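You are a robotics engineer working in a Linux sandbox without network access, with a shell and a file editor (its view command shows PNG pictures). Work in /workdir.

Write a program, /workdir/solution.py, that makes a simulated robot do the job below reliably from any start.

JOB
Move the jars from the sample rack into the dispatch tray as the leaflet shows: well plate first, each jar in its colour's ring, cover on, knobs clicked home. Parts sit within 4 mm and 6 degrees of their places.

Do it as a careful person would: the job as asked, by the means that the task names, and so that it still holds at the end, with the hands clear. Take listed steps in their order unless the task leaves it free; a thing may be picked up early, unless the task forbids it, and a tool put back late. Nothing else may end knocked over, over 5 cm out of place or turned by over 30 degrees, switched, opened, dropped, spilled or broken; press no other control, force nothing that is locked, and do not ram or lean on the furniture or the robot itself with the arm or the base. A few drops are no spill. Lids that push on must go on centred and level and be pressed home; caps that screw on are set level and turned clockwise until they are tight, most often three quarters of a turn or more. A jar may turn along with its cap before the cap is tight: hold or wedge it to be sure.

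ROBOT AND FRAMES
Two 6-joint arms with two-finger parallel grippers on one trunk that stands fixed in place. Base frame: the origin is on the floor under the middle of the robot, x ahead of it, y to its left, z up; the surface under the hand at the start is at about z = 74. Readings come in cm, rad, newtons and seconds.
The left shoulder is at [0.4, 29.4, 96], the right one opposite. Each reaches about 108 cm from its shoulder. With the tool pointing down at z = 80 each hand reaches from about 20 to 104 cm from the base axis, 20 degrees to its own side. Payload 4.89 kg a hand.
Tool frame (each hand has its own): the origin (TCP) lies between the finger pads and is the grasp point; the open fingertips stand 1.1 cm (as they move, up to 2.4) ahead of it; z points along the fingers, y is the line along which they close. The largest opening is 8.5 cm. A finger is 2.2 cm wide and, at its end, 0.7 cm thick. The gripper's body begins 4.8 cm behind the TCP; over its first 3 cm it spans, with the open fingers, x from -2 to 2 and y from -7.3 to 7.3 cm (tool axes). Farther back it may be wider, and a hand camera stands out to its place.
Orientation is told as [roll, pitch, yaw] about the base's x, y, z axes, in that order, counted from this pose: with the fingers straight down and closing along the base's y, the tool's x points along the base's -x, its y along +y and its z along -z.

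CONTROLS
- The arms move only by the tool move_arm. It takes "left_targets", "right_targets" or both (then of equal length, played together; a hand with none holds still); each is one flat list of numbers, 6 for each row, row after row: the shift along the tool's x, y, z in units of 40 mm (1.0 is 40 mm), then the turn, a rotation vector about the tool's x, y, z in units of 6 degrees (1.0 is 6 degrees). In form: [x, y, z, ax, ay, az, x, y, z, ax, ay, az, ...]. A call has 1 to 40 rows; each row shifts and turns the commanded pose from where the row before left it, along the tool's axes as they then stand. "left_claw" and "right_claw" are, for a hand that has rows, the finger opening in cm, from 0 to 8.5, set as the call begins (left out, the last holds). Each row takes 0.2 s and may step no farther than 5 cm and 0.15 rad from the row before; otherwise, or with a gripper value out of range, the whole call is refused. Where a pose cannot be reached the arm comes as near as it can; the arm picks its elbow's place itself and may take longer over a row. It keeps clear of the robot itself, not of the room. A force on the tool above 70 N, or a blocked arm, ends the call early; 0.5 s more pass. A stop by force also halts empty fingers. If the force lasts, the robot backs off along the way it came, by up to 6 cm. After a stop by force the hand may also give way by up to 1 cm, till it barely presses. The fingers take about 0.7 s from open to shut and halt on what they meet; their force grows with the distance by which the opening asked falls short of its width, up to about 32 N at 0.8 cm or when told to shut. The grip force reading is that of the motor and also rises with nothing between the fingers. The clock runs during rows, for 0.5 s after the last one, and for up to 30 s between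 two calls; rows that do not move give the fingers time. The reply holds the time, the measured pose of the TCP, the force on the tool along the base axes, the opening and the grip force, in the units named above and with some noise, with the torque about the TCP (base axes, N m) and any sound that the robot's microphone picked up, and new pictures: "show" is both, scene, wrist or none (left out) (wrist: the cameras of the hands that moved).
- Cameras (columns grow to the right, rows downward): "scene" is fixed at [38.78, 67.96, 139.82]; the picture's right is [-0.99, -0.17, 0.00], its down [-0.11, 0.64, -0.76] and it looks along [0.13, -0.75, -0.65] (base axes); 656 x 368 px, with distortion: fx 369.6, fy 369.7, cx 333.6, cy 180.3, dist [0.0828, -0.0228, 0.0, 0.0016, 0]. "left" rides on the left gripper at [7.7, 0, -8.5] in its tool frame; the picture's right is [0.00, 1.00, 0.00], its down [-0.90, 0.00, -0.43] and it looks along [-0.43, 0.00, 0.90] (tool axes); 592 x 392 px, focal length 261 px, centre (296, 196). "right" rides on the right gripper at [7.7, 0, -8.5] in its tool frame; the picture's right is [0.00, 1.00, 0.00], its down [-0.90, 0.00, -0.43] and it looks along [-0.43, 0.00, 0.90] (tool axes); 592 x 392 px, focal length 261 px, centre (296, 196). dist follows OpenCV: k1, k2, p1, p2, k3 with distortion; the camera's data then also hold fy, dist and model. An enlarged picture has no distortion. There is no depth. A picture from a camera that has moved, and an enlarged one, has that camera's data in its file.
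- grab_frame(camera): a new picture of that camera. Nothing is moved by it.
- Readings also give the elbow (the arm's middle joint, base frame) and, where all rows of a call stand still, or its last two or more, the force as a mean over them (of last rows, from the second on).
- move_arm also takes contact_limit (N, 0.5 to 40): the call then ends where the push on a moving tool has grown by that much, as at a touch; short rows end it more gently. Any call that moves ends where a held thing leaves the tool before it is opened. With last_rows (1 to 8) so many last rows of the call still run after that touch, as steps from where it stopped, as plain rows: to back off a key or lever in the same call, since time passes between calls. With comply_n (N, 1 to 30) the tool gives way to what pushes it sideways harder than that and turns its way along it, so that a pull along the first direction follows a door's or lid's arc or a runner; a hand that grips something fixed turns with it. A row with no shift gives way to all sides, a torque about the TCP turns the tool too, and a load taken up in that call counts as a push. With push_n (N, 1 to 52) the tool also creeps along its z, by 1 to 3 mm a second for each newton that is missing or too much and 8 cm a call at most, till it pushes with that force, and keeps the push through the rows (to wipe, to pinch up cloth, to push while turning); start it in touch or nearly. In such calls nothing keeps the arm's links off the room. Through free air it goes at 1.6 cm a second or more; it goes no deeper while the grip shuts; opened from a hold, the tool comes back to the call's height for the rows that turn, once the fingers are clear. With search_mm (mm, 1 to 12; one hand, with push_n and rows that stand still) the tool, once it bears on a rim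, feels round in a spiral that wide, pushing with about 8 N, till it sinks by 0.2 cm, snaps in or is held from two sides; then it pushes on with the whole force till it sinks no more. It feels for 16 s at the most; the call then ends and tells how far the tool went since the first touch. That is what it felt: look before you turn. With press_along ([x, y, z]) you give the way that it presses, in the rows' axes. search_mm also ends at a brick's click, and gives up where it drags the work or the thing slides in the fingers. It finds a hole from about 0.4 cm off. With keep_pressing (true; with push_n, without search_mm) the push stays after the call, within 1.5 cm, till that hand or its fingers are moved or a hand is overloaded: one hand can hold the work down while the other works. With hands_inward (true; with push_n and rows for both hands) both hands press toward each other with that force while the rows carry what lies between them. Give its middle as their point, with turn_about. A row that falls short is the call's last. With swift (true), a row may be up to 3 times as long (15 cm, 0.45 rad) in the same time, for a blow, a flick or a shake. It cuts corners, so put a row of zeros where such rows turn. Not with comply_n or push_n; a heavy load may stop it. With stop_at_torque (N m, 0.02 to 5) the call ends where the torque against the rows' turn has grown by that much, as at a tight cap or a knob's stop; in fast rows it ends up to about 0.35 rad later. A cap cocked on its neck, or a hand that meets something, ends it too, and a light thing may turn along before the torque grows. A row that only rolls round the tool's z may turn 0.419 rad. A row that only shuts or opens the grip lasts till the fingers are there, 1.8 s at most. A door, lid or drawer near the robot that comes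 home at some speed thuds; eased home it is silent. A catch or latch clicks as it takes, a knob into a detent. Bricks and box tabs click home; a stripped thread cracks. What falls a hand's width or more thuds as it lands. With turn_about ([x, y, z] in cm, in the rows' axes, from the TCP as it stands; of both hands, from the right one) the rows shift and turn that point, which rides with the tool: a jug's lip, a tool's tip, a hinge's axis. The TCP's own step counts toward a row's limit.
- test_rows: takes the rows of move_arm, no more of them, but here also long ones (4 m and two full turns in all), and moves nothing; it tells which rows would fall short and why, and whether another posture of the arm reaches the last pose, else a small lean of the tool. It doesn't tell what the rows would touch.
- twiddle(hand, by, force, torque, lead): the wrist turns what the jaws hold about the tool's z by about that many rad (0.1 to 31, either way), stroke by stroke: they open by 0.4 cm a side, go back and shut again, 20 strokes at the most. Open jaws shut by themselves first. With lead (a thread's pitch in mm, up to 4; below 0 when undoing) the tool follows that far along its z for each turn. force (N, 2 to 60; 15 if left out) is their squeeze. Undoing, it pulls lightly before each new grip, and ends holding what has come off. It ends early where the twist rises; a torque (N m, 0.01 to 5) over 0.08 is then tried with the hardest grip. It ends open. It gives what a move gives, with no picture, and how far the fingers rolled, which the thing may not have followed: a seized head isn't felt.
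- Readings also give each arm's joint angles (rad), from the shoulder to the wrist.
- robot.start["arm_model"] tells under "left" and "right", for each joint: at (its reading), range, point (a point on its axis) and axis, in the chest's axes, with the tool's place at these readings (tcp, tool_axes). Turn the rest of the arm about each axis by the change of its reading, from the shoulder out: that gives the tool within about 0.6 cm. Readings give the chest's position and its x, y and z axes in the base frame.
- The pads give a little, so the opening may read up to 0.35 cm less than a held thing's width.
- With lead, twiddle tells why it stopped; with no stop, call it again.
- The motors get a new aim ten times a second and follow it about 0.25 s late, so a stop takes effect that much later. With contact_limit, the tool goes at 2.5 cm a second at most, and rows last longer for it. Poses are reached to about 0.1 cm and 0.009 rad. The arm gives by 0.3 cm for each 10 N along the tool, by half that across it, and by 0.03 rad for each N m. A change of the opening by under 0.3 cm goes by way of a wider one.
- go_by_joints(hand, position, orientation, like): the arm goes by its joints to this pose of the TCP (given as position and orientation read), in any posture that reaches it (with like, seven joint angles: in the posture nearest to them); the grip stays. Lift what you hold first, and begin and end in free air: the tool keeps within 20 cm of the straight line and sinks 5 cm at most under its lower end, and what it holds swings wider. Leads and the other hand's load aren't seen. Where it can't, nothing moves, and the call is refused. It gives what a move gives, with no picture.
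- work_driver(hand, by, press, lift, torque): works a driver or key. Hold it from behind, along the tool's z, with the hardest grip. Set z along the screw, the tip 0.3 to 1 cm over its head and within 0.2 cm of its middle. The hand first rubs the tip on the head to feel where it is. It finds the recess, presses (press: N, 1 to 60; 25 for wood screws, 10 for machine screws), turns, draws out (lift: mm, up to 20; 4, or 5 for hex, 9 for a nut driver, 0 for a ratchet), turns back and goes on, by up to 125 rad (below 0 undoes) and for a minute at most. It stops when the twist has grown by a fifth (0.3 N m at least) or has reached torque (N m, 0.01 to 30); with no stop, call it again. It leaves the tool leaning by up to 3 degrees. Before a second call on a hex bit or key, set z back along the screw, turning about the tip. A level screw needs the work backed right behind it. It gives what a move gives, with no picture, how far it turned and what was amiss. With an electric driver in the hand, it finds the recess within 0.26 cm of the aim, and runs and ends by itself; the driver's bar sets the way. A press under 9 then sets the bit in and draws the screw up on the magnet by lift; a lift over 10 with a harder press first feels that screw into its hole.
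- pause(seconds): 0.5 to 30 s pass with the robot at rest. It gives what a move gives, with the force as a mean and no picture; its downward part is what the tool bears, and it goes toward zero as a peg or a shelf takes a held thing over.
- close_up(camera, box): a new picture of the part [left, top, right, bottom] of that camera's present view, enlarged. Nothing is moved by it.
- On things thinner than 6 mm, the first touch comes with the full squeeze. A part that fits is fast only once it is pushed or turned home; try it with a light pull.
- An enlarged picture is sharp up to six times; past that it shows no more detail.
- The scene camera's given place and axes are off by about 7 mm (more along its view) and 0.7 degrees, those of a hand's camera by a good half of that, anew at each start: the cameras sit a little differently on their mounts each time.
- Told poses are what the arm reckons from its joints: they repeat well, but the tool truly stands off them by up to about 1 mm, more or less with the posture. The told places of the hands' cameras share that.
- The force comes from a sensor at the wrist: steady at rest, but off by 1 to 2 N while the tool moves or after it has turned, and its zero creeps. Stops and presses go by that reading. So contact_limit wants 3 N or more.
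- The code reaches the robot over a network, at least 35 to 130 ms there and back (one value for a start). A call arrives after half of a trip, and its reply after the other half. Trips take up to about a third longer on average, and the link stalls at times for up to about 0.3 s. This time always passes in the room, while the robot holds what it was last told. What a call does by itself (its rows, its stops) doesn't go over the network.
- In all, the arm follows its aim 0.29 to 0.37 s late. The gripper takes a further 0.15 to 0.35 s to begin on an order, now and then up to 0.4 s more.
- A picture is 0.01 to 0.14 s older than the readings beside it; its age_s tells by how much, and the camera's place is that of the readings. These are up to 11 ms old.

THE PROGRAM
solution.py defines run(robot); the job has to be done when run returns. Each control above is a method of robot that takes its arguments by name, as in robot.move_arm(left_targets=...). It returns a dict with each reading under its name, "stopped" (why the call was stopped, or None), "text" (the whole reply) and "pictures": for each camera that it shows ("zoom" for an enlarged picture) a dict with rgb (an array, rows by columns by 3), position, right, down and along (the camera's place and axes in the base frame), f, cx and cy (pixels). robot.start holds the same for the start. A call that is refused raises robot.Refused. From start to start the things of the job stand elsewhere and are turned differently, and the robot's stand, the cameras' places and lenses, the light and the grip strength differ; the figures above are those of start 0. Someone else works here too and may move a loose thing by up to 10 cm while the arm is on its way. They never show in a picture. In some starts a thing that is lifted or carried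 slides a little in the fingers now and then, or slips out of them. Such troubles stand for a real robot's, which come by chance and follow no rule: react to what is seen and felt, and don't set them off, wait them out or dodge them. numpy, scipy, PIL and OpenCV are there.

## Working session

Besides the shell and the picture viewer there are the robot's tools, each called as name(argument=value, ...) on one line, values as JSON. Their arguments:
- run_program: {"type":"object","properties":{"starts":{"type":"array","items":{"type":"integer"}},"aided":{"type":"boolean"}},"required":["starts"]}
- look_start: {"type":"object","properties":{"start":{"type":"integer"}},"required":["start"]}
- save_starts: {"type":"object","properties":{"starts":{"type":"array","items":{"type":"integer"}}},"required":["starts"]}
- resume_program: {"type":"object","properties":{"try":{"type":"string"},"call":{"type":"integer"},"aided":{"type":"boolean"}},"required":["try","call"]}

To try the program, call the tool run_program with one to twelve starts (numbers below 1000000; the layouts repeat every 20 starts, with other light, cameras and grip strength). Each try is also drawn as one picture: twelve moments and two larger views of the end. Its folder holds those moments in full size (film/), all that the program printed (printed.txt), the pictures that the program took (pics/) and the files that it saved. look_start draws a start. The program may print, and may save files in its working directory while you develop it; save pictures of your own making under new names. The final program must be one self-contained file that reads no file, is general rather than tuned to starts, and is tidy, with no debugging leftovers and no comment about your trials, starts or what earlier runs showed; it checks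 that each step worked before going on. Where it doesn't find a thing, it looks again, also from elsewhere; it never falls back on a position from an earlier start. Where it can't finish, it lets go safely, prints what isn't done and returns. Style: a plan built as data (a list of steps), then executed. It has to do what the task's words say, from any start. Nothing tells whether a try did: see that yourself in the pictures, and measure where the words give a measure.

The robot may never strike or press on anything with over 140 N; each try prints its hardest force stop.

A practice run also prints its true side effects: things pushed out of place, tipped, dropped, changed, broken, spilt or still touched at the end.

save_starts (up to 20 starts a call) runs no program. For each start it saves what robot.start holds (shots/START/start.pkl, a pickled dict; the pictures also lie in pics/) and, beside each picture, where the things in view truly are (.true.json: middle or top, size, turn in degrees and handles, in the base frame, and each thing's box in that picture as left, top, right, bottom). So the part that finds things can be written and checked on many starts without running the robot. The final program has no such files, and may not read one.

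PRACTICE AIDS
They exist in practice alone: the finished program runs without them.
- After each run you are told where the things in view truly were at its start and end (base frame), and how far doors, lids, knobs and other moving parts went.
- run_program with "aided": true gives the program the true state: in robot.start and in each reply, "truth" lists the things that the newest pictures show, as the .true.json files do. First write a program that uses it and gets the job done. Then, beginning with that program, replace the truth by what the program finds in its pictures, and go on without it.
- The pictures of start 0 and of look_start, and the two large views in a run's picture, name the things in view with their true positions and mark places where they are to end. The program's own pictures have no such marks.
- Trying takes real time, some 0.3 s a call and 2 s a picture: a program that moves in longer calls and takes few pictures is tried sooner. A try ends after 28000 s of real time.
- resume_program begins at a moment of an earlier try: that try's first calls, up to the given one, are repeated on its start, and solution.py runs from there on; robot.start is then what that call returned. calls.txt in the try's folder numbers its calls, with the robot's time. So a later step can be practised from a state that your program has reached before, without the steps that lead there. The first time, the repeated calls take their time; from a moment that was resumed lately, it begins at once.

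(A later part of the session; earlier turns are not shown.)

```bash
cd /workdir && wc -l src/* && cat dev/build.sh && cat src/a_head.py src/b_parts.py
```

```text
  119 src/a_head.py
  210 src/b_parts.py
  349 src/c_vision.py
  211 src/d_hand.py
  160 src/e_table.py
  267 src/f_job.py
  378 src/g_job.py
   42 src/h_plan.py
 1736 total
cd /workdir; cat src/*.py > solution.py; [ "$1" = final ] || cat dev/tail.py $1 >> solution.py; python3 -m py_compile solution.py; date
"""Pack the powder jars into the dispatch tray as its leaflet shows.

PLAN, at the end of this file, lists the steps; run() executes them. Lengths are in cm and
angles in rad. Poses are 4 x 4 matrices in the base frame, with z counted from the table top.
"""
import re
from dataclasses import dataclass
from functools import cached_property
from itertools import product
from typing import Callable, NamedTuple

import cv2
import numpy as np
from scipy.ndimage import gaussian_filter1d
from scipy.optimize import least_squares
from scipy.spatial import Delaunay, cKDTree
from scipy.spatial.transform import Rotation


class Trouble(Exception):
    """A step did not go as it should."""


# ---------------------------------------------------------------- geometry

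inverse = np.linalg.inv
UP = np.array([0.0, 0.0, 1.0])


def length(vectors):
    return np.linalg.norm(vectors, axis=-1)


def unit(vectors):
    return vectors / np.maximum(length(vectors), 1e-9)[..., None]


def wrapped(angle):
    return (angle + np.pi) % (2 * np.pi) - np.pi


def ramp(value, zero, one):
    return np.clip((value - zero) / (one - zero), 0, 1)


def frame(position=(0, 0, 0), yaw=0.0, pitch=0.0, roll=0.0):
    pose = np.eye(4)
    pose[:3, :3] = Rotation.from_euler("xyz", [roll, pitch, yaw]).as_matrix()
    pose[:3, 3] = position
    return pose


def motion(step):
    """The pose reached by a shift and a rotation vector (or by each of several)."""
    pose = np.zeros(step.shape[:-1] + (4, 4)) + np.eye(4)
    pose[..., :3, :3] = Rotation.from_rotvec(step[..., 3:6]).as_matrix()
    pose[..., :3, 3] = step[..., :3]
    return pose


def step_between(start, end):
    """Shift and rotation vector from one pose to another, in the axes of the first."""
    change = inverse(start) @ end
    return np.r_[change[:3, 3], Rotation.from_matrix(change[:3, :3]).as_rotvec()]


def close(pose, other, distance, angle):
    step = step_between(pose, other)
    return length(step[:3]) < distance and length(step[3:]) < angle


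def raised(pose, height):
    pose = pose.copy()
    pose[..., 2, 3] += height
    return pose


def placed(pose, points):
    """Points given in the frame of a pose (or of each of several), in the outer frame."""
    return np.asarray(points, float) @ np.swapaxes(pose[..., :3, :3], -1, -2) + (
        pose[..., None, :3, 3] if pose.ndim > 2 else pose[:3, 3])


def heading(pose):
    return np.arctan2(pose[1, 0], pose[0, 0])


def apart(pose, other):
    return length(pose[:2, 3] - other[:2, 3])


def level(pose, height=0.0):
    return frame((*pose[:2, 3], height), heading(pose))


def lean(pose):
    return np.arccos(np.clip(pose[2, 2], -1, 1))


def standing(pose):
    """Whether a part with this pose is upright on the table or in the rack."""
    return lean(pose) < 0.2 and pose[2, 3] < 0.6


def circle(radius, count, centre=(0, 0)):
    angles = np.arange(count) * 2 * np.pi / count
    return np.c_[np.cos(angles), np.sin(angles)] * radius + centre


def lattice(*spans, pitch):
    """Points that fill the box with these (low, high) spans."""
    axes = [np.linspace(low, high, int(np.ceil((high - low) / pitch)) + 1) for low, high in spans]
    return np.stack(np.meshgrid(*axes), -1).reshape(-1, len(spans))


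def at_height(points, height):
    return np.concatenate([points, np.full(points.shape[:-1] + (1,), float(height))], -1)


# ---------------------------------------------------------------- the parts
# Each part's frame lies in the middle of its foot, with x along its length.

WELLS = {"red": (-7.8, 2.7), "orange": (-2.6, 2.7), "yellow": (2.6, 2.7), "green": (7.8, 2.7),
         "blue": (-7.8, -2.7), "purple": (-2.6, -2.7), "pink": (2.6, -2.7), "black": (7.8, -2.7)}
INKS = {"red": (0.85, 0.25, 0.2), "orange": (1.1, 0.6, 0.15), "yellow": (1.1, 1.0, 0.2),
        "green": (0.3, 0.7, 0.3), "blue": (0.2, 0.4, 0.85), "purple": (0.6, 0.35, 0.8),
        "pink": (1.1, 0.75, 0.85), "black": (0.15, 0.15, 0.15)}
POST_X = 11.9
TRAY_FLOOR, TRAY_RIM, POST_SHOULDER, POST_TOP = 0.7, 2.2, 5.9, 7.2
PLATE_TOP, JAR_TOP, KNOB_TOP, COVER_SHEET, COVER_TOP = 1.4, 5.2, 1.8, 0.4, 2.6
LEAFLET_SLOPE, LEAFLET_DEPTH = np.radians(62), 21.0


class Patch(NamedTuple):
    """Points at one height of a part that show a certain colour ('not ...': any other)."""
    colour: str
    height: float
    points: np.ndarray


class Outline(NamedTuple):
    """A part's visible edges, as balls (x, y, z, radius) that fill their rounding."""
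    top: np.ndarray
    foot: np.ndarray      # of a wall of the same colour under the edge
    outward: np.ndarray
    contrast: np.ndarray  # colour inside the edge less colour outside it


class Skin(NamedTuple):
    """Points all over a surface of one colour, with normals as long as their share of its area."""
    colour: str
    points: np.ndarray
    normals: np.ndarray

    def areas(self, directions):
        """What each point shows in each direction; powder does not show from the lid's side."""
        areas = np.maximum(directions @ self.normals.T, 0)
        return areas * ramp(directions[:, 2:], 0.85, 0.65) if "powder" in self.colour else areas


class Solid(NamedTuple):
    """A box, or with a radius an upright cylinder, about the origin of its pose."""
    pose: np.ndarray
    half: tuple
    radius: float = 0.0

    def distance(self, points):
        over = np.abs((points - self.pose[:3, 3]) @ self.pose[:3, :3]) - self.half
        side = length(np.maximum(over[..., :2], 0)) + np.minimum(over[..., :2].max(-1), 0)
        over = np.stack([side - self.radius, over[..., 2]], -1)
        return length(np.maximum(over, 0)) + np.minimum(over.max(-1), 0)

    def points(self):
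        core = lattice(*[(-half, half) for half in self.half], pitch=1.3)
        if self.radius:
            core = (core[:, None] + at_height(circle(self.radius, 10), 0)).reshape(-1, 3)
        return placed(self.pose, core)


def block(size_x, size_y, top):
    return Solid(frame((0, 0, top / 2)), (size_x / 2, size_y / 2, top / 2))


def column(radius, top, x=0.0):
    return Solid(frame((x, 0, top / 2)), (0, 0, top / 2), radius)


def edge(points, outward, height, contrast, rounding=0.0, wall=None):
    """An outline; wall gives the height, the inset and the rounding of the foot of its wall."""
    top = foot = at_height(at_height(points - rounding * outward, height - rounding), rounding)
    if wall:
        base, inset, radius = wall
        foot = at_height(at_height(points - (inset + radius) * outward, base + radius), radius)
    return Outline(top, foot, at_height(outward, 0), np.tile(contrast, (len(points), 1)))


def round_edge(radius, height, contrast, centre=(0, 0), **form):
    return edge(circle(radius, 48, centre), circle(1, 48), height, contrast, **form)


def rectangle(size_x, size_y, corner, pitch):
    """Points along a rectangle's sides, short of its corners, and their outward normals."""
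    points, outward = [], []
    for sign in (-1, 1):
        x, y = sign * size_x / 2, sign * size_y / 2
        for side, normal in (
                (lattice((corner - abs(x), abs(x) - corner), (y, y), pitch=pitch), (0, sign)),
                (lattice((x, x), (corner - abs(y), abs(y) - corner), pitch=pitch), (sign, 0))):
            points.append(side)
            outward.append(np.tile(normal, (len(side), 1)))
    return np.concatenate(points), np.concatenate(outward).astype(float)


def border(size_x, size_y):
    return rectangle(size_x, size_y, 0.2, 0.5)[0]


def joined(*outlines):
    return Outline(*map(np.concatenate, zip(*outlines)))


def revolved(colour, pitch, *profile):
    """The skin of a round body with this profile of (radius, height), from the foot upward."""
    points, normals = [], []
    for start, run in zip(profile, np.diff(profile, axis=0)):
        count = int(length(run) / pitch) + 1
        for radius, height in start + np.outer(np.arange(0.5, count) / count, run):
            around = circle(1, int(2 * np.pi * radius / pitch) + 3)
            points.append(at_height(radius * around, height))
            normals.append(at_height(run[1] * around, -run[0]) * 2 * np.pi * radius / count / len(around))
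    return Skin(colour, np.concatenate(points), np.concatenate(normals))


def printed(colour, left, right, up):
    """A line of the leaflet's print, so far up its sloping board."""
    back = up * np.cos(LEAFLET_SLOPE)
    return Patch(colour, up * np.sin(LEAFLET_SLOPE), lattice((left, right), (back, back), pitch=0.5))


class Grip(NamedTuple):
    width: float
    opening: float  # of the fingers on their way to and from the part
    height: float   # of the point on the part's axis that lies between the pads
    depth: float    # to which the fingertips reach past that point
    yaws: tuple = tuple(np.radians(range(0, 360, 5)))
    tilts: tuple = tuple(np.radians([0, -10, 10, -20, 20, -30, 30, -38, 38]))


class Shape(NamedTuple):
    patches: list
    solids: list
    outline: Outline = None
    grip: Grip = None
    period: float = 0.0  # the turn after which it looks the same again; 0 if it is round
    certainty: float = 0.72  # that a picture must give for it to count as seen
    shaded: bool = False  # its edges may lie in shade: go by the ratio of colours across them
    skins: tuple = ()  # by which it is known from any side, the most striking one first


TRAY = Shape(
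    [Patch("tray", TRAY_RIM, border(26.3, 12.5)),
     Patch("not tray", TRAY_RIM, border(29.0, 15.2)),
     Patch("key", TRAY_RIM, circle(0.25, 4, (-12.5, -5.6)))],
    [block(26.8, 13.0, TRAY_RIM), column(0.5, POST_TOP, -POST_X), column(0.5, POST_TOP, POST_X)],
    edge(*rectangle(26.8, 13.0, 0.7, 0.35), TRAY_RIM, (-0.6, 0.15, 0.0),
         rounding=0.15, wall=(0, 0, 0.15)),
    period=2 * np.pi)

# The plate is wider than the hand: it is held by the web between two diagonal wells.
PLATE = Shape(
    [Patch(colour, PLATE_TOP, circle(2.15, 20, well)) for colour, well in WELLS.items()],
    [block(25.8, 12.0, PLATE_TOP)],
    joined(*[round_edge(2.4, PLATE_TOP, np.subtract(INKS[colour], 1), well)
             for colour, well in WELLS.items()]),
    Grip(4.7, 6.5, PLATE_TOP, 1.15, np.radians([43.9, 136.1, 223.9, 316.1]), (0,)),
    period=2 * np.pi, certainty=0.35)

COVER = Shape(
    [Patch("handle", COVER_TOP, border(6.2, 0.6)),
     Patch("smoke", COVER_SHEET, border(24.4, 8.2)),
     Patch("not smoke", COVER_SHEET, border(27.2, 11.0))],
    [block(25.8, 9.6, COVER_SHEET), block(7.0, 1.4, COVER_TOP)],
    joined(edge(*rectangle(25.8, 9.6, 1.0, 0.4), COVER_SHEET, (-0.3, -0.25, -0.25),
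                rounding=0.15, wall=(0, 0, 0.15)),
           edge(*rectangle(7.0, 1.4, 0.4, 0.15), COVER_TOP, (-0.35, -0.4, -0.4),
                rounding=0.3, wall=(COVER_SHEET, 0, 0.3))),
    Grip(7.0, 8.5, COVER_TOP, 1.9, np.radians([90, 270]), (0,)),
    period=np.pi)

KNOB = Shape(
    [Patch("knob", KNOB_TOP, circle(0.8, 16)),
     Patch("knob", KNOB_TOP, circle(0.3, 8)),
     Patch("not knob", 1.2, circle(1.7, 24))],
    [column(1.1, KNOB_TOP)],
    round_edge(1.1, KNOB_TOP, (0.12, -0.45, -0.08), rounding=0.27, wall=(0, 0.15, 0)),
    Grip(2.2, 3.6, 1.3, 1.0),
    skins=(revolved("red shade", 0.2, (0, 0), (0.92, 0), (0.92, 0.9), (1.1, 1.4), (1.08, 1.65),
                    (0.9, KNOB_TOP), (0, KNOB_TOP)),
           revolved("not knob", 0.15, (0, 0), (0.35, 0))))

RACK = Shape(
    [Patch("rack", 1.5, border(21.3, 10.3)),
     Patch("rack", 1.5, lattice((-10, 10), (0, 0), pitch=1)),
     Patch("not rack", 1.5, border(24.3, 13.3))],
    [block(22.5, 11.5, 1.6)], period=np.pi)

LEAFLET = Shape(
    [printed("ink", 11.3, 19.7, 4.8), printed("ink", 11.3, 19.7, 8.5),
     printed("ink", 1.3, 9.2, 6.8), printed("icon", -2.0, -1.0, 12.8),
     printed("table", -19, 0, 2.0), printed("table", 1, 19, 2.5), printed("table", 1, 19, 10.8),
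     printed("table", 0.6, 9, 12.8), printed("table", -8.5, -4.5, 12.8),
     printed("table", -9, 9, 15.4)],
    [Solid(frame(roll=LEAFLET_SLOPE) @ frame((0, 14.9, -8)), (21.1, 15.1, 8))], period=2 * np.pi)


def jar_shape(colour):
    lid = np.mean(INKS[colour]) if colour == "pink" else 1.1  # pink stands out by its hue alone
    return Shape(
        [Patch(colour, JAR_TOP, circle(1.1, 24)),
         Patch("not " + colour, JAR_TOP, circle(1.62, 24)),
         Patch("white", JAR_TOP, circle(1.6, 24))],
        [column(1.8, JAR_TOP)],
        round_edge(1.35, JAR_TOP, np.subtract(INKS[colour], lid)),
        Grip(3.6, 5.0, 4.6, 1.8), shaded=True,
        skins=(revolved(colour + " powder", 0.4, (1.5, 0.1), (1.5, 2.1), (0, 2.1)),
               revolved("white", 0.45, (1.8, 4.3), (1.8, JAR_TOP), (1.35, JAR_TOP)),
               revolved(colour, 0.3, (1.35, JAR_TOP), (0, JAR_TOP))))
```

```bash
cd /workdir && cat src/c_vision.py
```

```text
# ---------------------------------------------------------------- seeing

# Lowest and highest hue in degrees, and the saturation and brightness that count in full.
HUES = {"red": (-12, 13, 0.45, 0.4), "orange": (15, 40, 0.5, 0.5), "yellow": (42, 75, 0.4, 0.5),
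        "green": (90, 140, 0.35, 0.35), "blue": (208, 243, 0.4, 0.35),
        "purple": (247, 293, 0.3, 0.35), "pink": (297, 354, 0.16, 0.6),
        "knob": (-12, 14, 0.5, 0.55), "key": (28, 75, 0.45, 0.4), "rack": (26, 42, 0.55, 0.2),
        "icon": (-12, 11, 0.45, 0.3), "tray": (138, 176, 0.25, 0.15), "cloth": (178, 206, 0.28, 0.08),
        "red shade": (-12, 14, 0.5, 0.15), "red powder": (-12, 13, 0.3, 0.25),
        "orange powder": (13, 24, 0.4, 0.35), "yellow powder": (41, 75, 0.35, 0.35),
        "green powder": (90, 138, 0.2, 0.25), "blue powder": (208, 243, 0.25, 0.2),
        "purple powder": (247, 293, 0.2, 0.25), "pink powder": (297, 354, 0.16, 0.4)}
GAMMA = 2.2


def white_of(rgb):
    """The colour in which a picture shows the table."""
    pixels = rgb[::3, ::3].reshape(-1, 3)
    pixels = pixels[np.ptp(pixels, axis=1) <= 0.3 * pixels.max(1)]
    pixels = pixels[np.argsort(pixels.sum(1))]
    level = pixels[int(0.78 * len(pixels))].mean()
    unclipped = pixels[pixels.max(1) < 252]
    tint = np.median(unclipped[int(0.7 * len(unclipped)):], axis=0)
    return tint * level / tint.mean()


def camera_pose(picture):
    pose = np.eye(4)
    axes = np.column_stack([picture["right"], picture["down"], picture["along"]])
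    pose[:3, :3] = Rotation.from_matrix(axes).as_matrix()
    pose[:3, 3] = picture["position"]
    return pose


class Lens(NamedTuple):
    focal: float
    centre: np.ndarray
    size: np.ndarray

    @classmethod
    def of(cls, picture):
        return cls(picture["f"], np.array([picture["cx"], picture["cy"]]) - 0.5,
                   np.array(picture["rgb"].shape[1::-1]))

    def rays(self, pixels):
        return unit(at_height((pixels - self.centre) / self.focal, 1))


class Sight:
    """What a hand's camera can see from one pose."""

    def __init__(self, lens, camera, tool, fingers):
        self.lens, self.camera, self.tool, self.fingers = lens, camera, tool, fingers
        self.eye = camera[:3, 3]

    def pixels(self, points):
        local = (points - self.eye) @ self.camera[:3, :3]
        return self.lens.centre + self.lens.focal * local[..., :2] / np.maximum(local[..., 2:], 1e-3)

    def pixel_size(self, points):
        return np.median(length(points - self.eye)) / self.lens.focal

    def shows(self, points, solids=()):
        """Which points are in the picture and hidden neither by a finger nor by a solid."""
        where = self.pixels(points)
        shown = ((where > 3) & (where < self.lens.size - 4)).all(1)
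        away, rays = length(self.eye - points), unit(self.eye - points)
        balls = placed(self.tool, self.fingers[:, :3]) - points[:, None]
        along = np.clip(np.einsum("pbk,pk->pb", balls, rays), 0, away[:, None])
        shown &= (length(balls - along[..., None] * rays[:, None]) > self.fingers[:, 3] + 0.1).all(1)
        travelled = np.full(len(points), 0.3)
        for _ in range(20 if solids else 0):
            reached = points + rays * np.minimum(travelled, away)[:, None]
            room = np.min([solid.distance(reached) for solid in solids], axis=0)
            shown &= room > 0.1
            travelled += np.maximum(room, 0.6)
        return shown


class View(Sight):
    """A picture, white balanced, together with where it was taken from."""

    def __init__(self, picture, camera, tool, fingers, white=None):
        super().__init__(Lens.of(picture), camera, tool, fingers)
        rgb = picture["rgb"].astype(np.float32)
        self.picture = picture
        self.white = white_of(rgb) if white is None else white
        self.rgb = rgb / self.white.astype(np.float32)
        self._likeness = {}

    def sample(self, image, points):
        """The image's values where the points (in rows and columns) appear; 0 outside it."""
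        where = np.clip(self.pixels(points), -9, 9999).astype(np.float32)
        return cv2.remap(image, where[..., 0], where[..., 1], cv2.INTER_LINEAR)

    @cached_property
    def unobstructed(self):
        """An image that is 0 where the fingers are and 1 elsewhere."""
        ticks = [np.arange(1.5, size, 4) for size in self.lens.size]
        rays = self.lens.rays(np.dstack(np.meshgrid(*ticks)))
        balls = placed(inverse(self.camera) @ self.tool, self.fingers[:, :3])
        grazing = np.sqrt(np.maximum(length(balls) ** 2 - self.fingers[:, 3] ** 2, 0))
        free = (rays @ balls.T < grazing).all(-1).astype(np.float32)
        return cv2.resize(free, tuple(self.lens.size), interpolation=cv2.INTER_LINEAR)

    @cached_property
    def _hsv(self):
        return cv2.split(cv2.cvtColor(cv2.GaussianBlur(self.rgb, (0, 0), 0.5), cv2.COLOR_RGB2HSV))

    def likeness(self, colour):
        """An image of how well each pixel has the named colour, from 0 to 1."""
        if colour not in self._likeness:
            self._likeness[colour] = self._rate(colour).astype(np.float32)
        return self._likeness[colour]

    def _rate(self, colour):
        hue, saturation, value = self._hsv
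        if colour.startswith("not "):
            return 1 - self.likeness(colour[4:])
        if colour in HUES:
            low, high, rich, bright = HUES[colour]
            off = np.abs((hue - (low + high) / 2 + 180) % 360 - 180) - (high - low) / 2
            return (ramp(off, 2, -2) * ramp(saturation, rich / 2, rich)
                    * ramp(value, 0.6 * bright, bright))
        if colour == "smoke":
            red, green, blue = cv2.split(cv2.GaussianBlur(self.rgb, (0, 0), 1.2))
            coolness = 1 - 2 * red / np.maximum(green + blue, 0.1)
            return ramp(coolness, 0.025, 0.06) * ramp(saturation, 0.3, 0.2) * ramp(value, 0.3, 0.4)
        return {"white": ramp(saturation, 0.4, 0.2) * ramp(value, 0.55, 0.8),
                "table": ramp(saturation, 0.14, 0.08) * ramp(value, 0.55, 0.7),
                "black": ramp(value, 0.55, 0.35) * ramp(saturation * value, 0.13, 0.08),
                "black powder": ramp(value, 0.5, 0.38) * ramp(saturation, 0.3, 0.15),
                "handle": ramp(value, 0.55, 0.42) * ramp(saturation * value, 0.1, 0.06),
                "ink": ramp(value * (1 - saturation), 0.8, 0.55)}[colour]


def colour_match(view, shape, pose, solids=()):
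    """How well the part's colours show where this pose puts them, from 0 to 1."""
    shares = []
    for patch in shape.patches:
        points = placed(pose, at_height(patch.points, patch.height))
        shown = view.shows(points, solids)
        if shown.mean() > 0.25:
            shares.append(view.sample(view.likeness(patch.colour), points[None, shown]).mean())
    return np.exp(np.log(np.maximum(shares, 0.02)).mean()) if shares else 0.0


def scan(view, shape, centre, span, pitch, yaws, base):
    """Rate the part's colours on a grid of places; gives the grid, best ratings and their yaws."""
    margin = int(max(length(patch.points).max() for patch in shape.patches) / pitch) + 2
    ticks = np.arange(-int(span / pitch) - margin, int(span / pitch) + margin + 1) * pitch
    grid = np.dstack(np.meshgrid(centre[0] + ticks, centre[1] + ticks))
    layers = {}
    for colour, height in {patch[:2] for patch in shape.patches}:
        evidence = (view.likeness(colour) - 0.4) * view.unobstructed
        layer = view.sample(evidence, at_height(grid, base + height)) + 0.4
        layers[colour, height] = cv2.dilate(layer, np.ones((3, 3))) if pitch > 0.3 else layer
    inner = len(ticks) - 2 * margin
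    ratings = np.zeros((len(yaws), inner, inner), np.float32)
    for rating, yaw in zip(ratings, yaws):
        turn = frame(yaw=yaw)[:2, :2]
        for colour, height, points in shape.patches:
            cells = np.rint(points @ turn.T / pitch).astype(int) + margin
            total = sum(layers[colour, height][y:y + inner, x:x + inner] for x, y in cells)
            rating += np.log(np.maximum(total / len(cells), 0.02)) / len(shape.patches)
        rating[:] = cv2.GaussianBlur(np.exp(rating), (3, 3), 0.6)
    return grid[margin:-margin, margin:-margin], ratings.max(0), np.asarray(yaws)[ratings.argmax(0)]


def search(view, shape, count=1, base=0.0):
    """The most likely poses of the part in a picture, going by its colours."""
    span = min(1.1 * view.eye[2], 45)
    centre = view.eye[:2] + 0.8 * span * view.camera[:2, 2]
    small = max(length(patch.points).max() for patch in shape.patches) < 5
    turn = 0.26 if small else 0.087
    yaws = np.arange(0, shape.period or turn, turn)
    grid, ratings, turns = scan(view, shape, centre, span, 0.2 if small else 0.5, yaws, base)
    poses = []
    for _ in range(count):
        best = np.unravel_index(ratings.argmax(), ratings.shape)
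        if ratings[best] < 0.45:
            break
        near = turns[best] + (np.linspace(-turn, turn, 13) if shape.period else np.zeros(1))
        places, finer, angles = scan(view, shape, grid[best], 0.4 if small else 1.5, 0.1, near, base)
        top = finer > finer.max() - 0.01
        poses.append(frame((*places[top].mean(0), base), angles[top].mean()))
        ratings[length(grid - grid[best]) < 2.5] = 0
    return poses


class Fit(NamedTuple):
    pose: np.ndarray
    support: float  # share of the edge points in view at which an edge was found
    shown: float    # share of the edge points that are in view
    spread: np.ndarray  # covariance of the pose's shift and turn

    def doubt(self, point):
        """Standard deviation of where a point of the part lies, seen from above."""
        lever = np.c_[np.eye(3), np.cross(np.eye(3), point).T][:2]
        return np.sqrt(np.trace(lever @ self.spread @ lever.T))


def silhouette(view, outline, pose):
    """The outline's points as the camera sees them, and the way across each edge."""
    def grazed(balls):
        centres = placed(pose, balls[:, :3])
        across = unit(np.cross(centres - view.eye, np.cross(UP, outline.outward) @ pose[:3, :3].T))
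        return centres + across * balls[:, 3:], across

    top, foot = grazed(outline.top), grazed(outline.foot)
    return np.where(((foot[0] - top[0]) * top[1]).sum(1, keepdims=True) > 0, foot, top)


def edge_offsets(view, points, across, contrast, window, by_ratio=False):
    """How far across each point its edge lies, and how much of the expected contrast it has."""
    def slope_of(values):
        profile = np.einsum("ptk,pk->pt", values, contrast / length(contrast)[:, None] ** 2)
        return -gaussian_filter1d(profile, 2.0, axis=1, order=1, mode="nearest") * inside

    blur = max(0.9 * view.pixel_size(points), window / 6)
    ticks = np.arange(-window - 3 * blur, window + 3 * blur, blur / 2)
    lines = points[:, None] + ticks[:, None] * across[:, None]
    colours, where = view.sample(view.rgb, lines), view.pixels(lines)
    outside = ((where < 0) | (where > view.lens.size - 1)).any(-1)
    inside = gaussian_filter1d(outside.astype(float), 2.0, axis=1) < 0.001
    brightest = np.maximum(colours.max((1, 2), keepdims=True), 0.5)
    slope = slope_of(brightest * (colours / brightest) ** GAMMA)
    merit = (slope_of(np.log(colours + 0.1)) if by_ratio else slope) * (1 - 0.4 * (ticks / ticks[0]) ** 2)
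    near = np.abs(ticks - ticks[merit[:, 4:-4].argmax(1) + 4, None]) < 1.1 * blur
    peak = np.where(near, slope, -np.inf)[:, 1:-1].argmax(1) + 1
    before, top, after = (slope[np.arange(len(peak)), peak + shift] for shift in (-1, 0, 1))
    between = np.clip((after - before) / np.maximum(2 * (2 * top - before - after), 1e-6), -1, 1)
    return ticks[peak] + between * blur / 2, 5 * top


def fit(view, shape, guess, freedom, window, solids=()):
    """Move the part from a guess till its outline lies on the picture's edges.

    freedom holds how far off the guess may be in each shift and turn, in the part's axes.
    """
    outline, pose = shape.outline, guess
    prior = np.diag(np.maximum(freedom, 1e-5) ** -2.0)
    shown = view.shows(silhouette(view, outline, pose)[0], solids)
    if shown.sum() < 8:
        return Fit(guess, 0.0, shown.mean(), inverse(prior))
    for narrowing in (1, 0.7, 0.4, 0.2, 0.1):
        points, across = (part[shown] for part in silhouette(view, outline, pose))
        tolerance = max(1.2 * view.pixel_size(points), 0.05)
        reach = max(window * narrowing, 2.2 * tolerance)
        offsets, strength = edge_offsets(view, points, across, outline.contrast[shown], reach,
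                                         shape.shaded)
        axes = pose[:3, :3]
        slopes = np.c_[across @ axes, np.cross(points - pose[:3, 3], across) @ axes]
        drift, step = step_between(guess, pose), np.zeros(6)
        for cutoff in np.geomspace(2 * reach, max(reach / 3, 1.5 * tolerance), 6):
            misfit = np.minimum(np.abs(offsets - slopes @ step) / cutoff, 1)
            weights = ramp(strength, 0.05, 0.25) * (1 - misfit ** 2) ** 2 / tolerance ** 2
            normal = slopes.T @ (weights[:, None] * slopes) + prior
            step = np.linalg.solve(normal, slopes.T @ (weights * offsets) - prior @ drift)
        pose = pose @ motion(step)
    found = (np.abs(offsets - slopes @ step) < tolerance) & (strength > 0.12)
    return Fit(pose, found.mean(), shown.mean(), inverse(normal))


def best_fit(view, shape, guess, freedom, solids=()):
    """Like fit(), for a guess that may be close or some way off."""
    starts = [((0, 0), window) for window in (0.15, 0.4, 1.0)]
    starts += [(shift, 0.25) for shift in (*circle(0.35, 6), *circle(0.75, 12))]
    best = None
    for shift, window in starts:
        result = fit(view, shape, guess @ frame((*shift, 0)), freedom, window, solids)
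        if best is None or result.support > best.support + 0.04:
            best = result
        if best.support > 0.92:
            break
    return best


def leaning_fit(view, shape):
    """The best fit of a flat part that may lean or lie on other things."""
    freedom = freedom_of(shape, 2, 0.3)
    results = [fit(view, shape, pose @ frame(pitch=pitch, roll=roll), freedom, 1.0)
               for base in (0.0, 2.0, 4.0, 6.5) for pose in search(view, shape, 2, base)
               for pitch, roll in product((0, -0.2, 0.2), (0, -0.45, 0.45))]
    likely = sorted(results, key=lambda result: -result.support * result.shown)[:5]
    return max((best_fit(view, shape, result.pose, freedom) for result in likely),
               key=lambda result: result.support * result.shown, default=None)


def disc(radius):
    return cv2.getStructuringElement(cv2.MORPH_ELLIPSE, (2 * int(radius) + 1,) * 2)


def prominence(view, colour, points):
    """How much of a small blob of this colour shows at each point, and whether that is in view."""
    scale = view.lens.focal / view.eye[2]
    thick = cv2.morphologyEx(view.likeness(colour) * view.unobstructed, cv2.MORPH_OPEN, disc(0.45 * scale))
    blobs = cv2.morphologyEx(thick, cv2.MORPH_TOPHAT, disc(2.5 * scale))
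    return (view.sample(cv2.GaussianBlur(blobs, (0, 0), 0.5 * scale), points),
            view.sample(cv2.erode(view.unobstructed, disc(4)), points))


def evidence_of(view, colour, spot):
    """An image that speaks for or against a colour; for white, a narrow bright band speaks most."""
    scale = 1 / view.pixel_size(spot)
    evidence = cv2.morphologyEx(view.likeness(colour), cv2.MORPH_CLOSE, disc(0.17 * scale)) - 0.5
    if colour == "white":
        bands = cv2.morphologyEx(cv2.GaussianBlur(view.rgb.min(2), (0, 0), 1.5), cv2.MORPH_TOPHAT,
                                 disc(0.8 * scale))
        evidence -= 0.5 * ramp(bands, 0.15, 0.04)
    return cv2.GaussianBlur(evidence * view.unobstructed, (0, 0), 0.1 * scale)


def attitude(views, shape, spot):
    """The pose near a spot at which a small part's colours best fill those in the pictures.

    Also gives the share of its coloured surface at which they then show.
    """
    layers = [(view, skin, evidence_of(view, skin.colour, spot))
              for view, skin in product(views, shape.skins)]

    def tally(poses):
        merit, coloured, whole = 0, 0, 1e-6
        for view, skin, image in layers:
            areas = skin.areas(unit(view.eye - spot) @ poses[:, :3, :3])
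            gain = (areas * view.sample(image, placed(poses, skin.points))).sum(1)
            merit = merit + gain
            if skin.colour != "white":
                coloured, whole = coloured + gain, whole + areas.sum(1)
        return merit, 0.5 + coloured / whole

    def improved(poses, pivot):
        chance = np.random.default_rng(0)
        for size in np.geomspace(0.7, 0.02, 20):
            steps = chance.normal(size=(12, 6)) * size * [1, 1, 1, 0.5, 0.5, 0]
            trials = poses[:, None] @ pivot @ motion(np.r_[0 * steps[:1], steps, -steps]) @ inverse(pivot)
            merits = tally(trials.reshape(-1, 4, 4))[0].reshape(len(poses), -1)
            kept = np.argsort(-merits.max(1))[:int(0.9 * len(poses)) + 1]
            poses = trials[kept, merits[kept].argmax(1)]
        return poses[0]

    turns = np.array([frame(spot, 2.4 * index, pitch)
                      for index, pitch in enumerate(np.arccos(np.linspace(-1, 1, 40)))])
    pivots = [frame(skin.points.mean(0)) for skin in shape.skins if skin.colour != "white"]
    poses = np.array([improved(turns @ inverse(pivot), pivot) for pivot in pivots])
    merits, shares = tally(poses)
    return poses[merits.argmax()], shares[merits.argmax()]
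```

```bash
cd /workdir && cat src/d_hand.py src/e_table.py
```

```text
# ---------------------------------------------------------------- the hands

FINGERS_DOWN = np.diag([-1.0, 1.0, -1.0, 1.0])
CAMERA_MOUNT = frame((7.7, 0, -8.5), pitch=-0.4447) @ frame(yaw=np.pi / 2)
FULL_OPENING = 8.5
TABLE_HEIGHT = 74.0


def fingertip(opening):
    """How far the fingertips stand ahead of the TCP; they swing forward as they close."""
    return np.sqrt(5.75 ** 2 - (opening / 2 - 0.57) ** 2) - 3.3


def finger_balls(opening):
    """Balls (x, y, z, radius) that make up the fingers and their links, in the tool's frame."""
    pad, tip, spread = opening / 2, fingertip(opening), opening / FULL_OPENING
    knuckle = np.array([5.2 + spread, -6.4 - 2.3 * spread])
    joint = np.array([pad + 2.2, tip - 5.2])
    rows = [(pad + 0.38, tip - back, 0.38, (-0.76, 0, 0.76)) for back in (0.38, 1.0, 1.6)]
    rows += [(pad + 0.7, tip - back, 0.7, (-0.5, 0.5)) for back in (2.4, 3.2)]
    rows += [(pad + 1.0, tip - 4.5, 1.0, (-1, 1)), (pad / 2 + 1.0, tip / 2 - 6.1, 0.9, (-1.1, 1.1))]
    rows += [(*(joint + share * (knuckle - joint)), 1.1, (-0.7, 0.7)) for share in (0, 0.33, 0.67, 1)]
    return np.array([(x, side * y, z, radius)
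                     for y, z, radius, across in rows for x in across for side in (-1, 1)])


# Palm, wrist, camera and its bracket, each with some room to spare.
BODY_BALLS = np.array([(0, 0, -10.2, 4.1), (0, 0, -13, 4.3), (0, 0, -16, 4.6), (0, 0, -20, 4.8),
                       (0, 0, -25, 5.2), (8.4, 0, -9.9, 3.8), (5.5, 0, -12.5, 3.0)])


class Posture(NamedTuple):
    bearing: np.ndarray  # of the arm from its shoulder
    spin: np.ndarray     # of the last joint
    slack: np.ndarray    # left in the joint that is nearest its limit, roughly in cm
    balls: np.ndarray    # the wrist's and the forearm's


class Hand:
    """One arm with its gripper and camera."""

    UPPER_ARM, FOREARM, WRIST, TOOL, SIDESTEP = 42.5, 39.2, 10.0, 24.2, 13.3
    GIVE = 0.042  # cm for each newton along the tool

    def __init__(self, robot, side):
        self.robot, self.side = robot, side
        self.sign = 1 if side == "left" else -1
        self.shoulder = np.add(robot.start["arm_model"][side]["point"][0],
                               robot.start["chest position"]) - TABLE_HEIGHT * UP
        self.rest = frame((36, 56 * self.sign, 34)) @ FINGERS_DOWN
        self.lens = Lens.of(robot.start["pictures"][side])
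        self.mount_error = np.eye(4)
        self.calibrated = False
        self.white = white_of(robot.start["pictures"][side]["rgb"].astype(np.float32))
        self.held = None  # the thing in the fingers
        self.hold = None  # its pose in the tool's frame
        self.snapped = False  # it has been heard to snap in
        self.read(robot.start)
        self.aim = self.pose

    def read(self, reply):
        roll, pitch, yaw = reply[f"{self.side}_orientation"]
        position = reply[f"{self.side}_position"] - TABLE_HEIGHT * UP
        self.pose = frame(position, yaw, pitch, roll) @ FINGERS_DOWN
        self.width = reply[f"{self.side}_gripper_width"]

    @property
    def parked(self):
        return close(self.aim, self.rest, 1, 0.1)

    def distance(self, pose):
        return length(self.shoulder[:2] - pose[:2, 3])

    def inward(self, pose):
        """The level direction from a place to the shoulder."""
        return at_height(unit(self.shoulder[:2] - pose[:2, 3]), 0)

    def posture(self, poses):
        """How the arm stands at each of these tool poses."""
        ahead = poses[:, :3, 2]
        wrist = poses[:, :3, 3] - self.TOOL * ahead - self.shoulder
        bearing = np.arctan2(wrist[:, 1], wrist[:, 0]) + self.sign * np.arcsin(
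            self.SIDESTEP / np.maximum(length(wrist[:, :2]), self.SIDESTEP))
        outward = at_height(np.c_[np.cos(bearing), np.sin(bearing)], 0)
        sideways = np.cross(UP, outward)
        link = unit(np.cross(ahead, sideways))
        spin = np.arctan2(-(poses[:, :3, 1] * link).sum(1), -(poses[:, :3, 0] * link).sum(1))
        knee = wrist - self.WRIST * link
        end = knee + self.sign * self.SIDESTEP * sideways
        span = length(end)
        bend = (self.UPPER_ARM ** 2 + span ** 2 - self.FOREARM ** 2) / (2 * self.UPPER_ARM * span)
        rise = (np.arcsin(end[:, 2] / span) + np.arccos(np.clip(bend, -1, 1)))[:, None]
        elbow = self.UPPER_ARM * (np.cos(rise) * outward + np.sin(rise) * UP)
        slack = np.min([80.3 - span, (end * outward).sum(1) - 16, 20 * (2.93 - np.abs(spin)),
                        20 * (0.85 - np.abs((ahead * sideways).sum(1)))], axis=0)
        centres = np.stack([knee, end, *(end + share * (elbow - end) for share in (0.2, 0.4))], 1)
        return Posture(bearing, spin, slack, at_height(centres + self.shoulder, 6.5))

    def balls(self, poses, opening, with_load=False):
        """Balls that make up the hand, its arm and, if asked, its load at each pose."""
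        local = [finger_balls(opening), BODY_BALLS]
        if with_load and self.held:
            local += [at_height(placed(self.hold, solid.points()), 0)
                      for solid in self.held.shape.solids]
        local = np.concatenate(local)
        radii = np.broadcast_to(local[:, 3:], (len(poses), len(local), 1))
        return np.concatenate([np.concatenate([placed(poses, local[:, :3]), radii], 2),
                               self.posture(poses).balls], 1)

    def line(self, start, end, stride, eased=False):
        """Poses on the straight way to end, turning the way round that the last joint allows."""
        ends = np.stack([start, end])
        posture = self.posture(ends)
        angles = Rotation.from_matrix((ends @ FINGERS_DOWN)[:, :3, :3]).as_euler("xyz")
        shift, turn = end[:3, 3] - start[:3, 3], angles[1] - angles[0]
        swing = np.diff(posture.bearing + posture.spin)[0]
        turn[2] = swing + wrapped(turn[2] - swing)
        count = int(max(length(shift), 33 * length(turn)) * (1.5 if eased else 1) / stride) + 1
        shares = np.arange(1, count + 1)[:, None] / count
        if eased:
            shares = shares ** 2 * (3 - 2 * shares)
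        poses = np.tile(np.eye(4), (count, 1, 1))
        poses[:, :3, :3] = Rotation.from_euler("xyz", angles[0] + shares * turn).as_matrix()
        poses[:, :3, 3] = start[:3, 3] + shares * shift
        return poses @ FINGERS_DOWN

    def send(self, poses, **options):
        """One call of move_arm through these poses."""
        steps = np.array([step_between(*pair) for pair in zip([self.aim, *poses], poses)])
        rows = np.c_[steps[:, :3] / 4, np.degrees(steps[:, 3:]) / 6]
        reply = self.robot.move_arm(**{f"{self.side}_targets": rows.ravel().tolist()}, **options)
        self.read(reply)
        self.snapped |= bool(re.search(r"heard:.*(snap|click)", reply["text"]))
        self.aim = self.pose if reply["stopped"] else poses[-1]
        return reply

    def move(self, *goals, stride=4.7):
        """Go through free air by these poses."""
        stride = min(stride, 3.6) if self.held else stride
        poses = [pose for start, end in zip([self.aim, *goals], goals)
                 for pose in self.line(start, end, stride, eased=True)] + [goals[-1]]
        for first in range(0, len(poses), 40):
            stopped = self.send(poses[first:first + 40])["stopped"]
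            self.check_hold()
            if stopped:
                raise Trouble(f"the {self.side} arm was stopped: {stopped}")
        miss = step_between(self.aim, self.pose)
        self.aim = self.aim @ motion(miss * (0.2 if length(miss[:3]) < 0.2 else 1))
        if length(miss[:3]) > 1 or length(miss[3:]) > 0.06:
            raise Trouble(f"the {self.side} arm fell short of its goal")

    def feel_to(self, goal, force=5):
        """Go slowly toward a pose and stop at a touch; gives how far short of it that was."""
        self.send([*self.line(self.aim, goal, 0.45), goal][:40], contact_limit=force)
        self.check_hold()
        return self.pose[2, 3] - goal[2, 3]

    def press(self, force, search=None):
        """Push straight down; with search, in mm, feel round for a hole while doing so."""
        options = {"search_mm": search} if search else {}
        reply = self.send([self.aim] * 3, push_n=force, press_along=(-self.aim[2, :3]).tolist(), **options)
        if not reply["stopped"]:  # the arm has given way: take the push off again
            self.aim = raised(self.pose, -self.GIVE * reply[f"{self.side}_force"][2])
            self.send([self.pose])
        self.check_hold()

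    def click_home(self):
        """Press the held part down till it has been heard to snap in, or resists a light pull."""
        for force in (14, 25, 35):
            self.press(force)
            if self.snapped:
                return
        if self.feel_to(raised(self.aim, 0.4), 3) > -0.25:
            raise Trouble(f"the {self.held.name} does not click home")
        self.press(14)

    def set_opening(self, opening):
        if abs(opening - self.width) > 0.15:
            self.send([self.aim] * 2, **{f"{self.side}_claw": float(opening)})

    def check_hold(self):
        if self.held and self.width < self.held.shape.grip.width - 0.8:
            thing, self.held = self.held, None
            thing.pose, thing.lost, thing.fallen = self.pose @ self.hold, True, True
            raise Trouble(f"the {thing.name} has left the fingers")

    def sight(self, tool):
        return Sight(self.lens, tool @ CAMERA_MOUNT @ self.mount_error, tool, finger_balls(self.width))

    def develop(self, picture, fingers, white=None):
        told = raised(camera_pose(picture), -TABLE_HEIGHT)
        return View(picture, told @ self.mount_error, told @ inverse(CAMERA_MOUNT), fingers, white)

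    def look(self):
        picture = self.robot.grab_frame(camera=self.side)["pictures"][self.side]
        view = self.develop(picture, finger_balls(self.width))
        self.white = view.white
        return view

    def zoom(self, points, margin):
        """An enlarged view of these points and a margin, in cm, round them."""
        sight, size = self.sight(self.pose), self.lens.size
        where = np.clip(sight.pixels(points), 0, size)
        share = ((np.ptp(where, axis=0) + 2 * margin / sight.pixel_size(points)) / size).max()
        half = np.clip(share, 1 / 5, 1) * size / 2
        middle = np.clip((where.min(0) + where.max(0)) / 2, half, size - half)
        box = [int(round(value)) for value in (*(middle - half), *(middle + half))]
        picture = self.robot.close_up(camera=self.side, box=box)["pictures"]["zoom"]
        return self.develop(picture, sight.fingers, self.white)


# ---------------------------------------------------------------- what stands on the table

@dataclass(eq=False)
class Thing:
    name: str
    shape: Shape
    pose: np.ndarray = None  # where it was last seen
    lost: bool = True        # it is not known to be there still
    fallen: bool = False     # it may lie any way up, and on top of other things
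    home: np.ndarray = None  # where it last stood on the table
    packed: bool = False     # it is in its place in the tray, and moves with the tray

    def solids(self, pose=None):
        pose = self.pose if pose is None else pose
        return [solid._replace(pose=pose @ solid.pose) for solid in self.shape.solids]

    def landmarks(self, pose=None):
        points = self.shape.outline.top[:, :3]
        return placed(self.pose if pose is None else pose, points[::len(points) // 40])


class Sighting(NamedTuple):
    pose: np.ndarray
    merit: float


def freedom_of(shape, rise=0.0, tilt=0.0):
    """How far off, for fit(), a guess at a part's pose may be."""
    return [1, 1, rise, tilt, tilt, 0.1 * bool(shape.period)]


class Table:
    """The things on the table, as the cameras last showed them."""

    def __init__(self):
        self.tray = Thing("dispatch tray", TRAY)
        self.plate = Thing("well plate", PLATE)
        self.cover = Thing("cover", COVER)
        self.rack = Thing("sample rack", RACK)
        self.leaflet = Thing("leaflet", LEAFLET)
        self.jars = {colour: Thing(f"{colour} jar", jar_shape(colour)) for colour in WELLS}
        self.knobs = [Thing("knob", KNOB), Thing("knob", KNOB)]
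        self.small = [*self.jars.values(), *self.knobs]
        self.things = [self.leaflet, self.tray, self.plate, self.cover, self.rack, *self.small]
        self.cloth = np.zeros((0, 3))  # points that fill any heap of cloth
        self.footing = []  # places at which the table is known to bear things

    def solids(self, without=()):
        return [solid for thing in self.things if not thing.lost and thing not in without
                for solid in thing.solids()]

    def screens(self, hand, thing, tool):
        """The solids that can hide a thing from a hand's camera."""
        tall = [self.leaflet, *self.jars.values()]
        solids = [solid for other in tall if not other.lost and other not in (thing, hand.held)
                  for solid in other.solids()]
        if hand.held not in (None, thing, self.cover):
            solids += hand.held.solids(tool @ hand.hold)
        return solids

    def room(self, balls, without):
        """For each pose's balls, their distance from each obstacle; cloth gives a little."""
        centres, radii = balls[..., :3], balls[..., 3]
        gaps = [solid.distance(centres) for solid in self.solids(without)]
        if not self.leaflet.lost:  # keep in front of its back, where the table ends
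            gaps.append(self.leaflet.pose[0, 3] + LEAFLET_DEPTH - centres[..., 0])
        gaps.append(cKDTree(self.cloth).query(centres, distance_upper_bound=12)[0] + 0.7)
        return np.stack([(gap - radii).min(1) for gap in gaps], 1)

    def vacant(self, thing, pose):
        """Whether a small thing could have this pose: over the table and outside the others."""
        body = thing.solids(pose)[0]
        middle, hollow = body.pose[:3, 3], [self.rack, self.tray, self.plate]
        return middle[2] > body.radius - 0.8 and all(
            solid.distance(middle) > 0.5 for solid in self.solids([thing, *hollow]))

    def put(self, thing, pose):
        if thing is self.tray:
            for part in self.things:
                if part.packed:
                    part.pose = pose @ inverse(thing.pose) @ part.pose
        thing.pose, thing.lost = pose, False
        if standing(pose):
            thing.home = pose
            self.footing.extend(circle(3, 4, pose[:2, 3]))

    def sightings(self, view, thing, screens=()):
        """Where a picture shows things of this one's shape, and how surely."""
        shape, found = thing.shape, []
        for pose in search(view, shape, 4 if thing in self.small else 2):
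            support = 0.95
            if shape.outline:
                freedom = freedom_of(shape) if thing in self.small else freedom_of(shape, 1, 0.01)
                pose, support = fit(view, shape, pose, freedom, 0.5, screens)[:2]
            points = np.concatenate([at_height(patch.points, patch.height) for patch in shape.patches])
            shown = view.shows(placed(pose, points), screens).mean()
            certainty = support * colour_match(view, shape, pose, screens)
            if certainty > shape.certainty and shown > 0.6:
                slant = length(view.eye[:2] - pose[:2, 3]) / view.eye[2]
                found.append(Sighting(level(pose), certainty + 0.3 * shown - 0.15 * slant))
        return found

    def take_stock(self, views, things, screens=()):
        """Find these things where most of the pictures agree on; gives those that were found."""
        found = []
        for thing in things:
            hiding = [solid for other in self.things if other is not thing and not other.lost
                      and (other is self.leaflet or other.packed and thing in self.knobs)
                      for solid in other.solids()]
            sightings = [sighting for view in views
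                         for sighting in self.sightings(view, thing, [*screens, *hiding])]
            for other in (*self.knobs, self.jars["red"]) if thing in self.knobs else ():
                if other is not thing and not other.lost:
                    sightings = [one for one in sightings if apart(one.pose, other.pose) > 2]
            if sightings:
                self.put(thing, max(sightings, key=lambda one: one.merit + sum(
                    0.2 for other in sightings if apart(one.pose, other.pose) < 2)).pose)
                found.append(thing)
        return found

    def blobs(self, views, thing):
        """Places outside the other things at which the pictures agree on this one's colour."""
        points = np.stack([at_height(lattice((24, 110), (-55, 65), pitch=0.65), height)
                           for height in np.arange(1, 9, 0.65)])
        colour = thing.shape.skins[0].colour
        votes, voters = np.sum([prominence(view, colour, points) for view in views], axis=0)
        ratings = votes / np.maximum(voters + 0.5, 2.5)
        points, ratings = points[ratings > 0.3], ratings[ratings > 0.3]
        for solid in self.solids([thing]):
            ratings *= ramp(solid.distance(points), -0.6, 0.6)
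        for _ in range(3):
            if ratings.max(initial=0) > 0.3:
                spot = points[ratings.argmax()]
                ratings[length(points - spot) < 4] = 0
                yield spot

    def bare_spots(self, thing, near):
        """Places between the things where one could be set down, roomiest and nearest first."""
        spots = lattice((28, 72), (-30, 45), pitch=2)
        spots = spots[Delaunay(self.footing).find_simplex(spots) >= 0]
        balls = np.stack([at_height(at_height(spots, height), 0) for height in (1, 5, 10)], 1)
        room = self.room(balls, [thing]).min(1)
        order = np.argsort(0.05 * length(spots - near[:2, 3]) - np.minimum(room, 8))
        return [frame((*spots[index], 0)) for index in order if room[index] > 3]

    def carve_cloth(self, views, afresh=False):
        """Keep those points as cloth that no picture shows to be anything else."""
        points = lattice((15, 110), (-65, 65), (0.5, 14), pitch=1.1) if afresh else self.cloth
        votes = np.zeros(len(points))
        for view in views:
            cloth = cv2.morphologyEx(view.likeness("cloth"), cv2.MORPH_CLOSE, np.ones((7, 7)))
            where = np.rint(view.pixels(points)).astype(int)
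            inside = ((where >= 0) & (where < view.lens.size)).all(1)
            columns, rows = np.clip(where, 0, view.lens.size - 1).T
            seen = inside & (cv2.erode(view.unobstructed, np.ones((15, 15)))[rows, columns] > 0.5)
            kept = ~seen | (cloth[rows, columns] > 0.4)
            points, votes = points[kept], (votes + seen)[kept]
        self.cloth = points[votes >= afresh]
```

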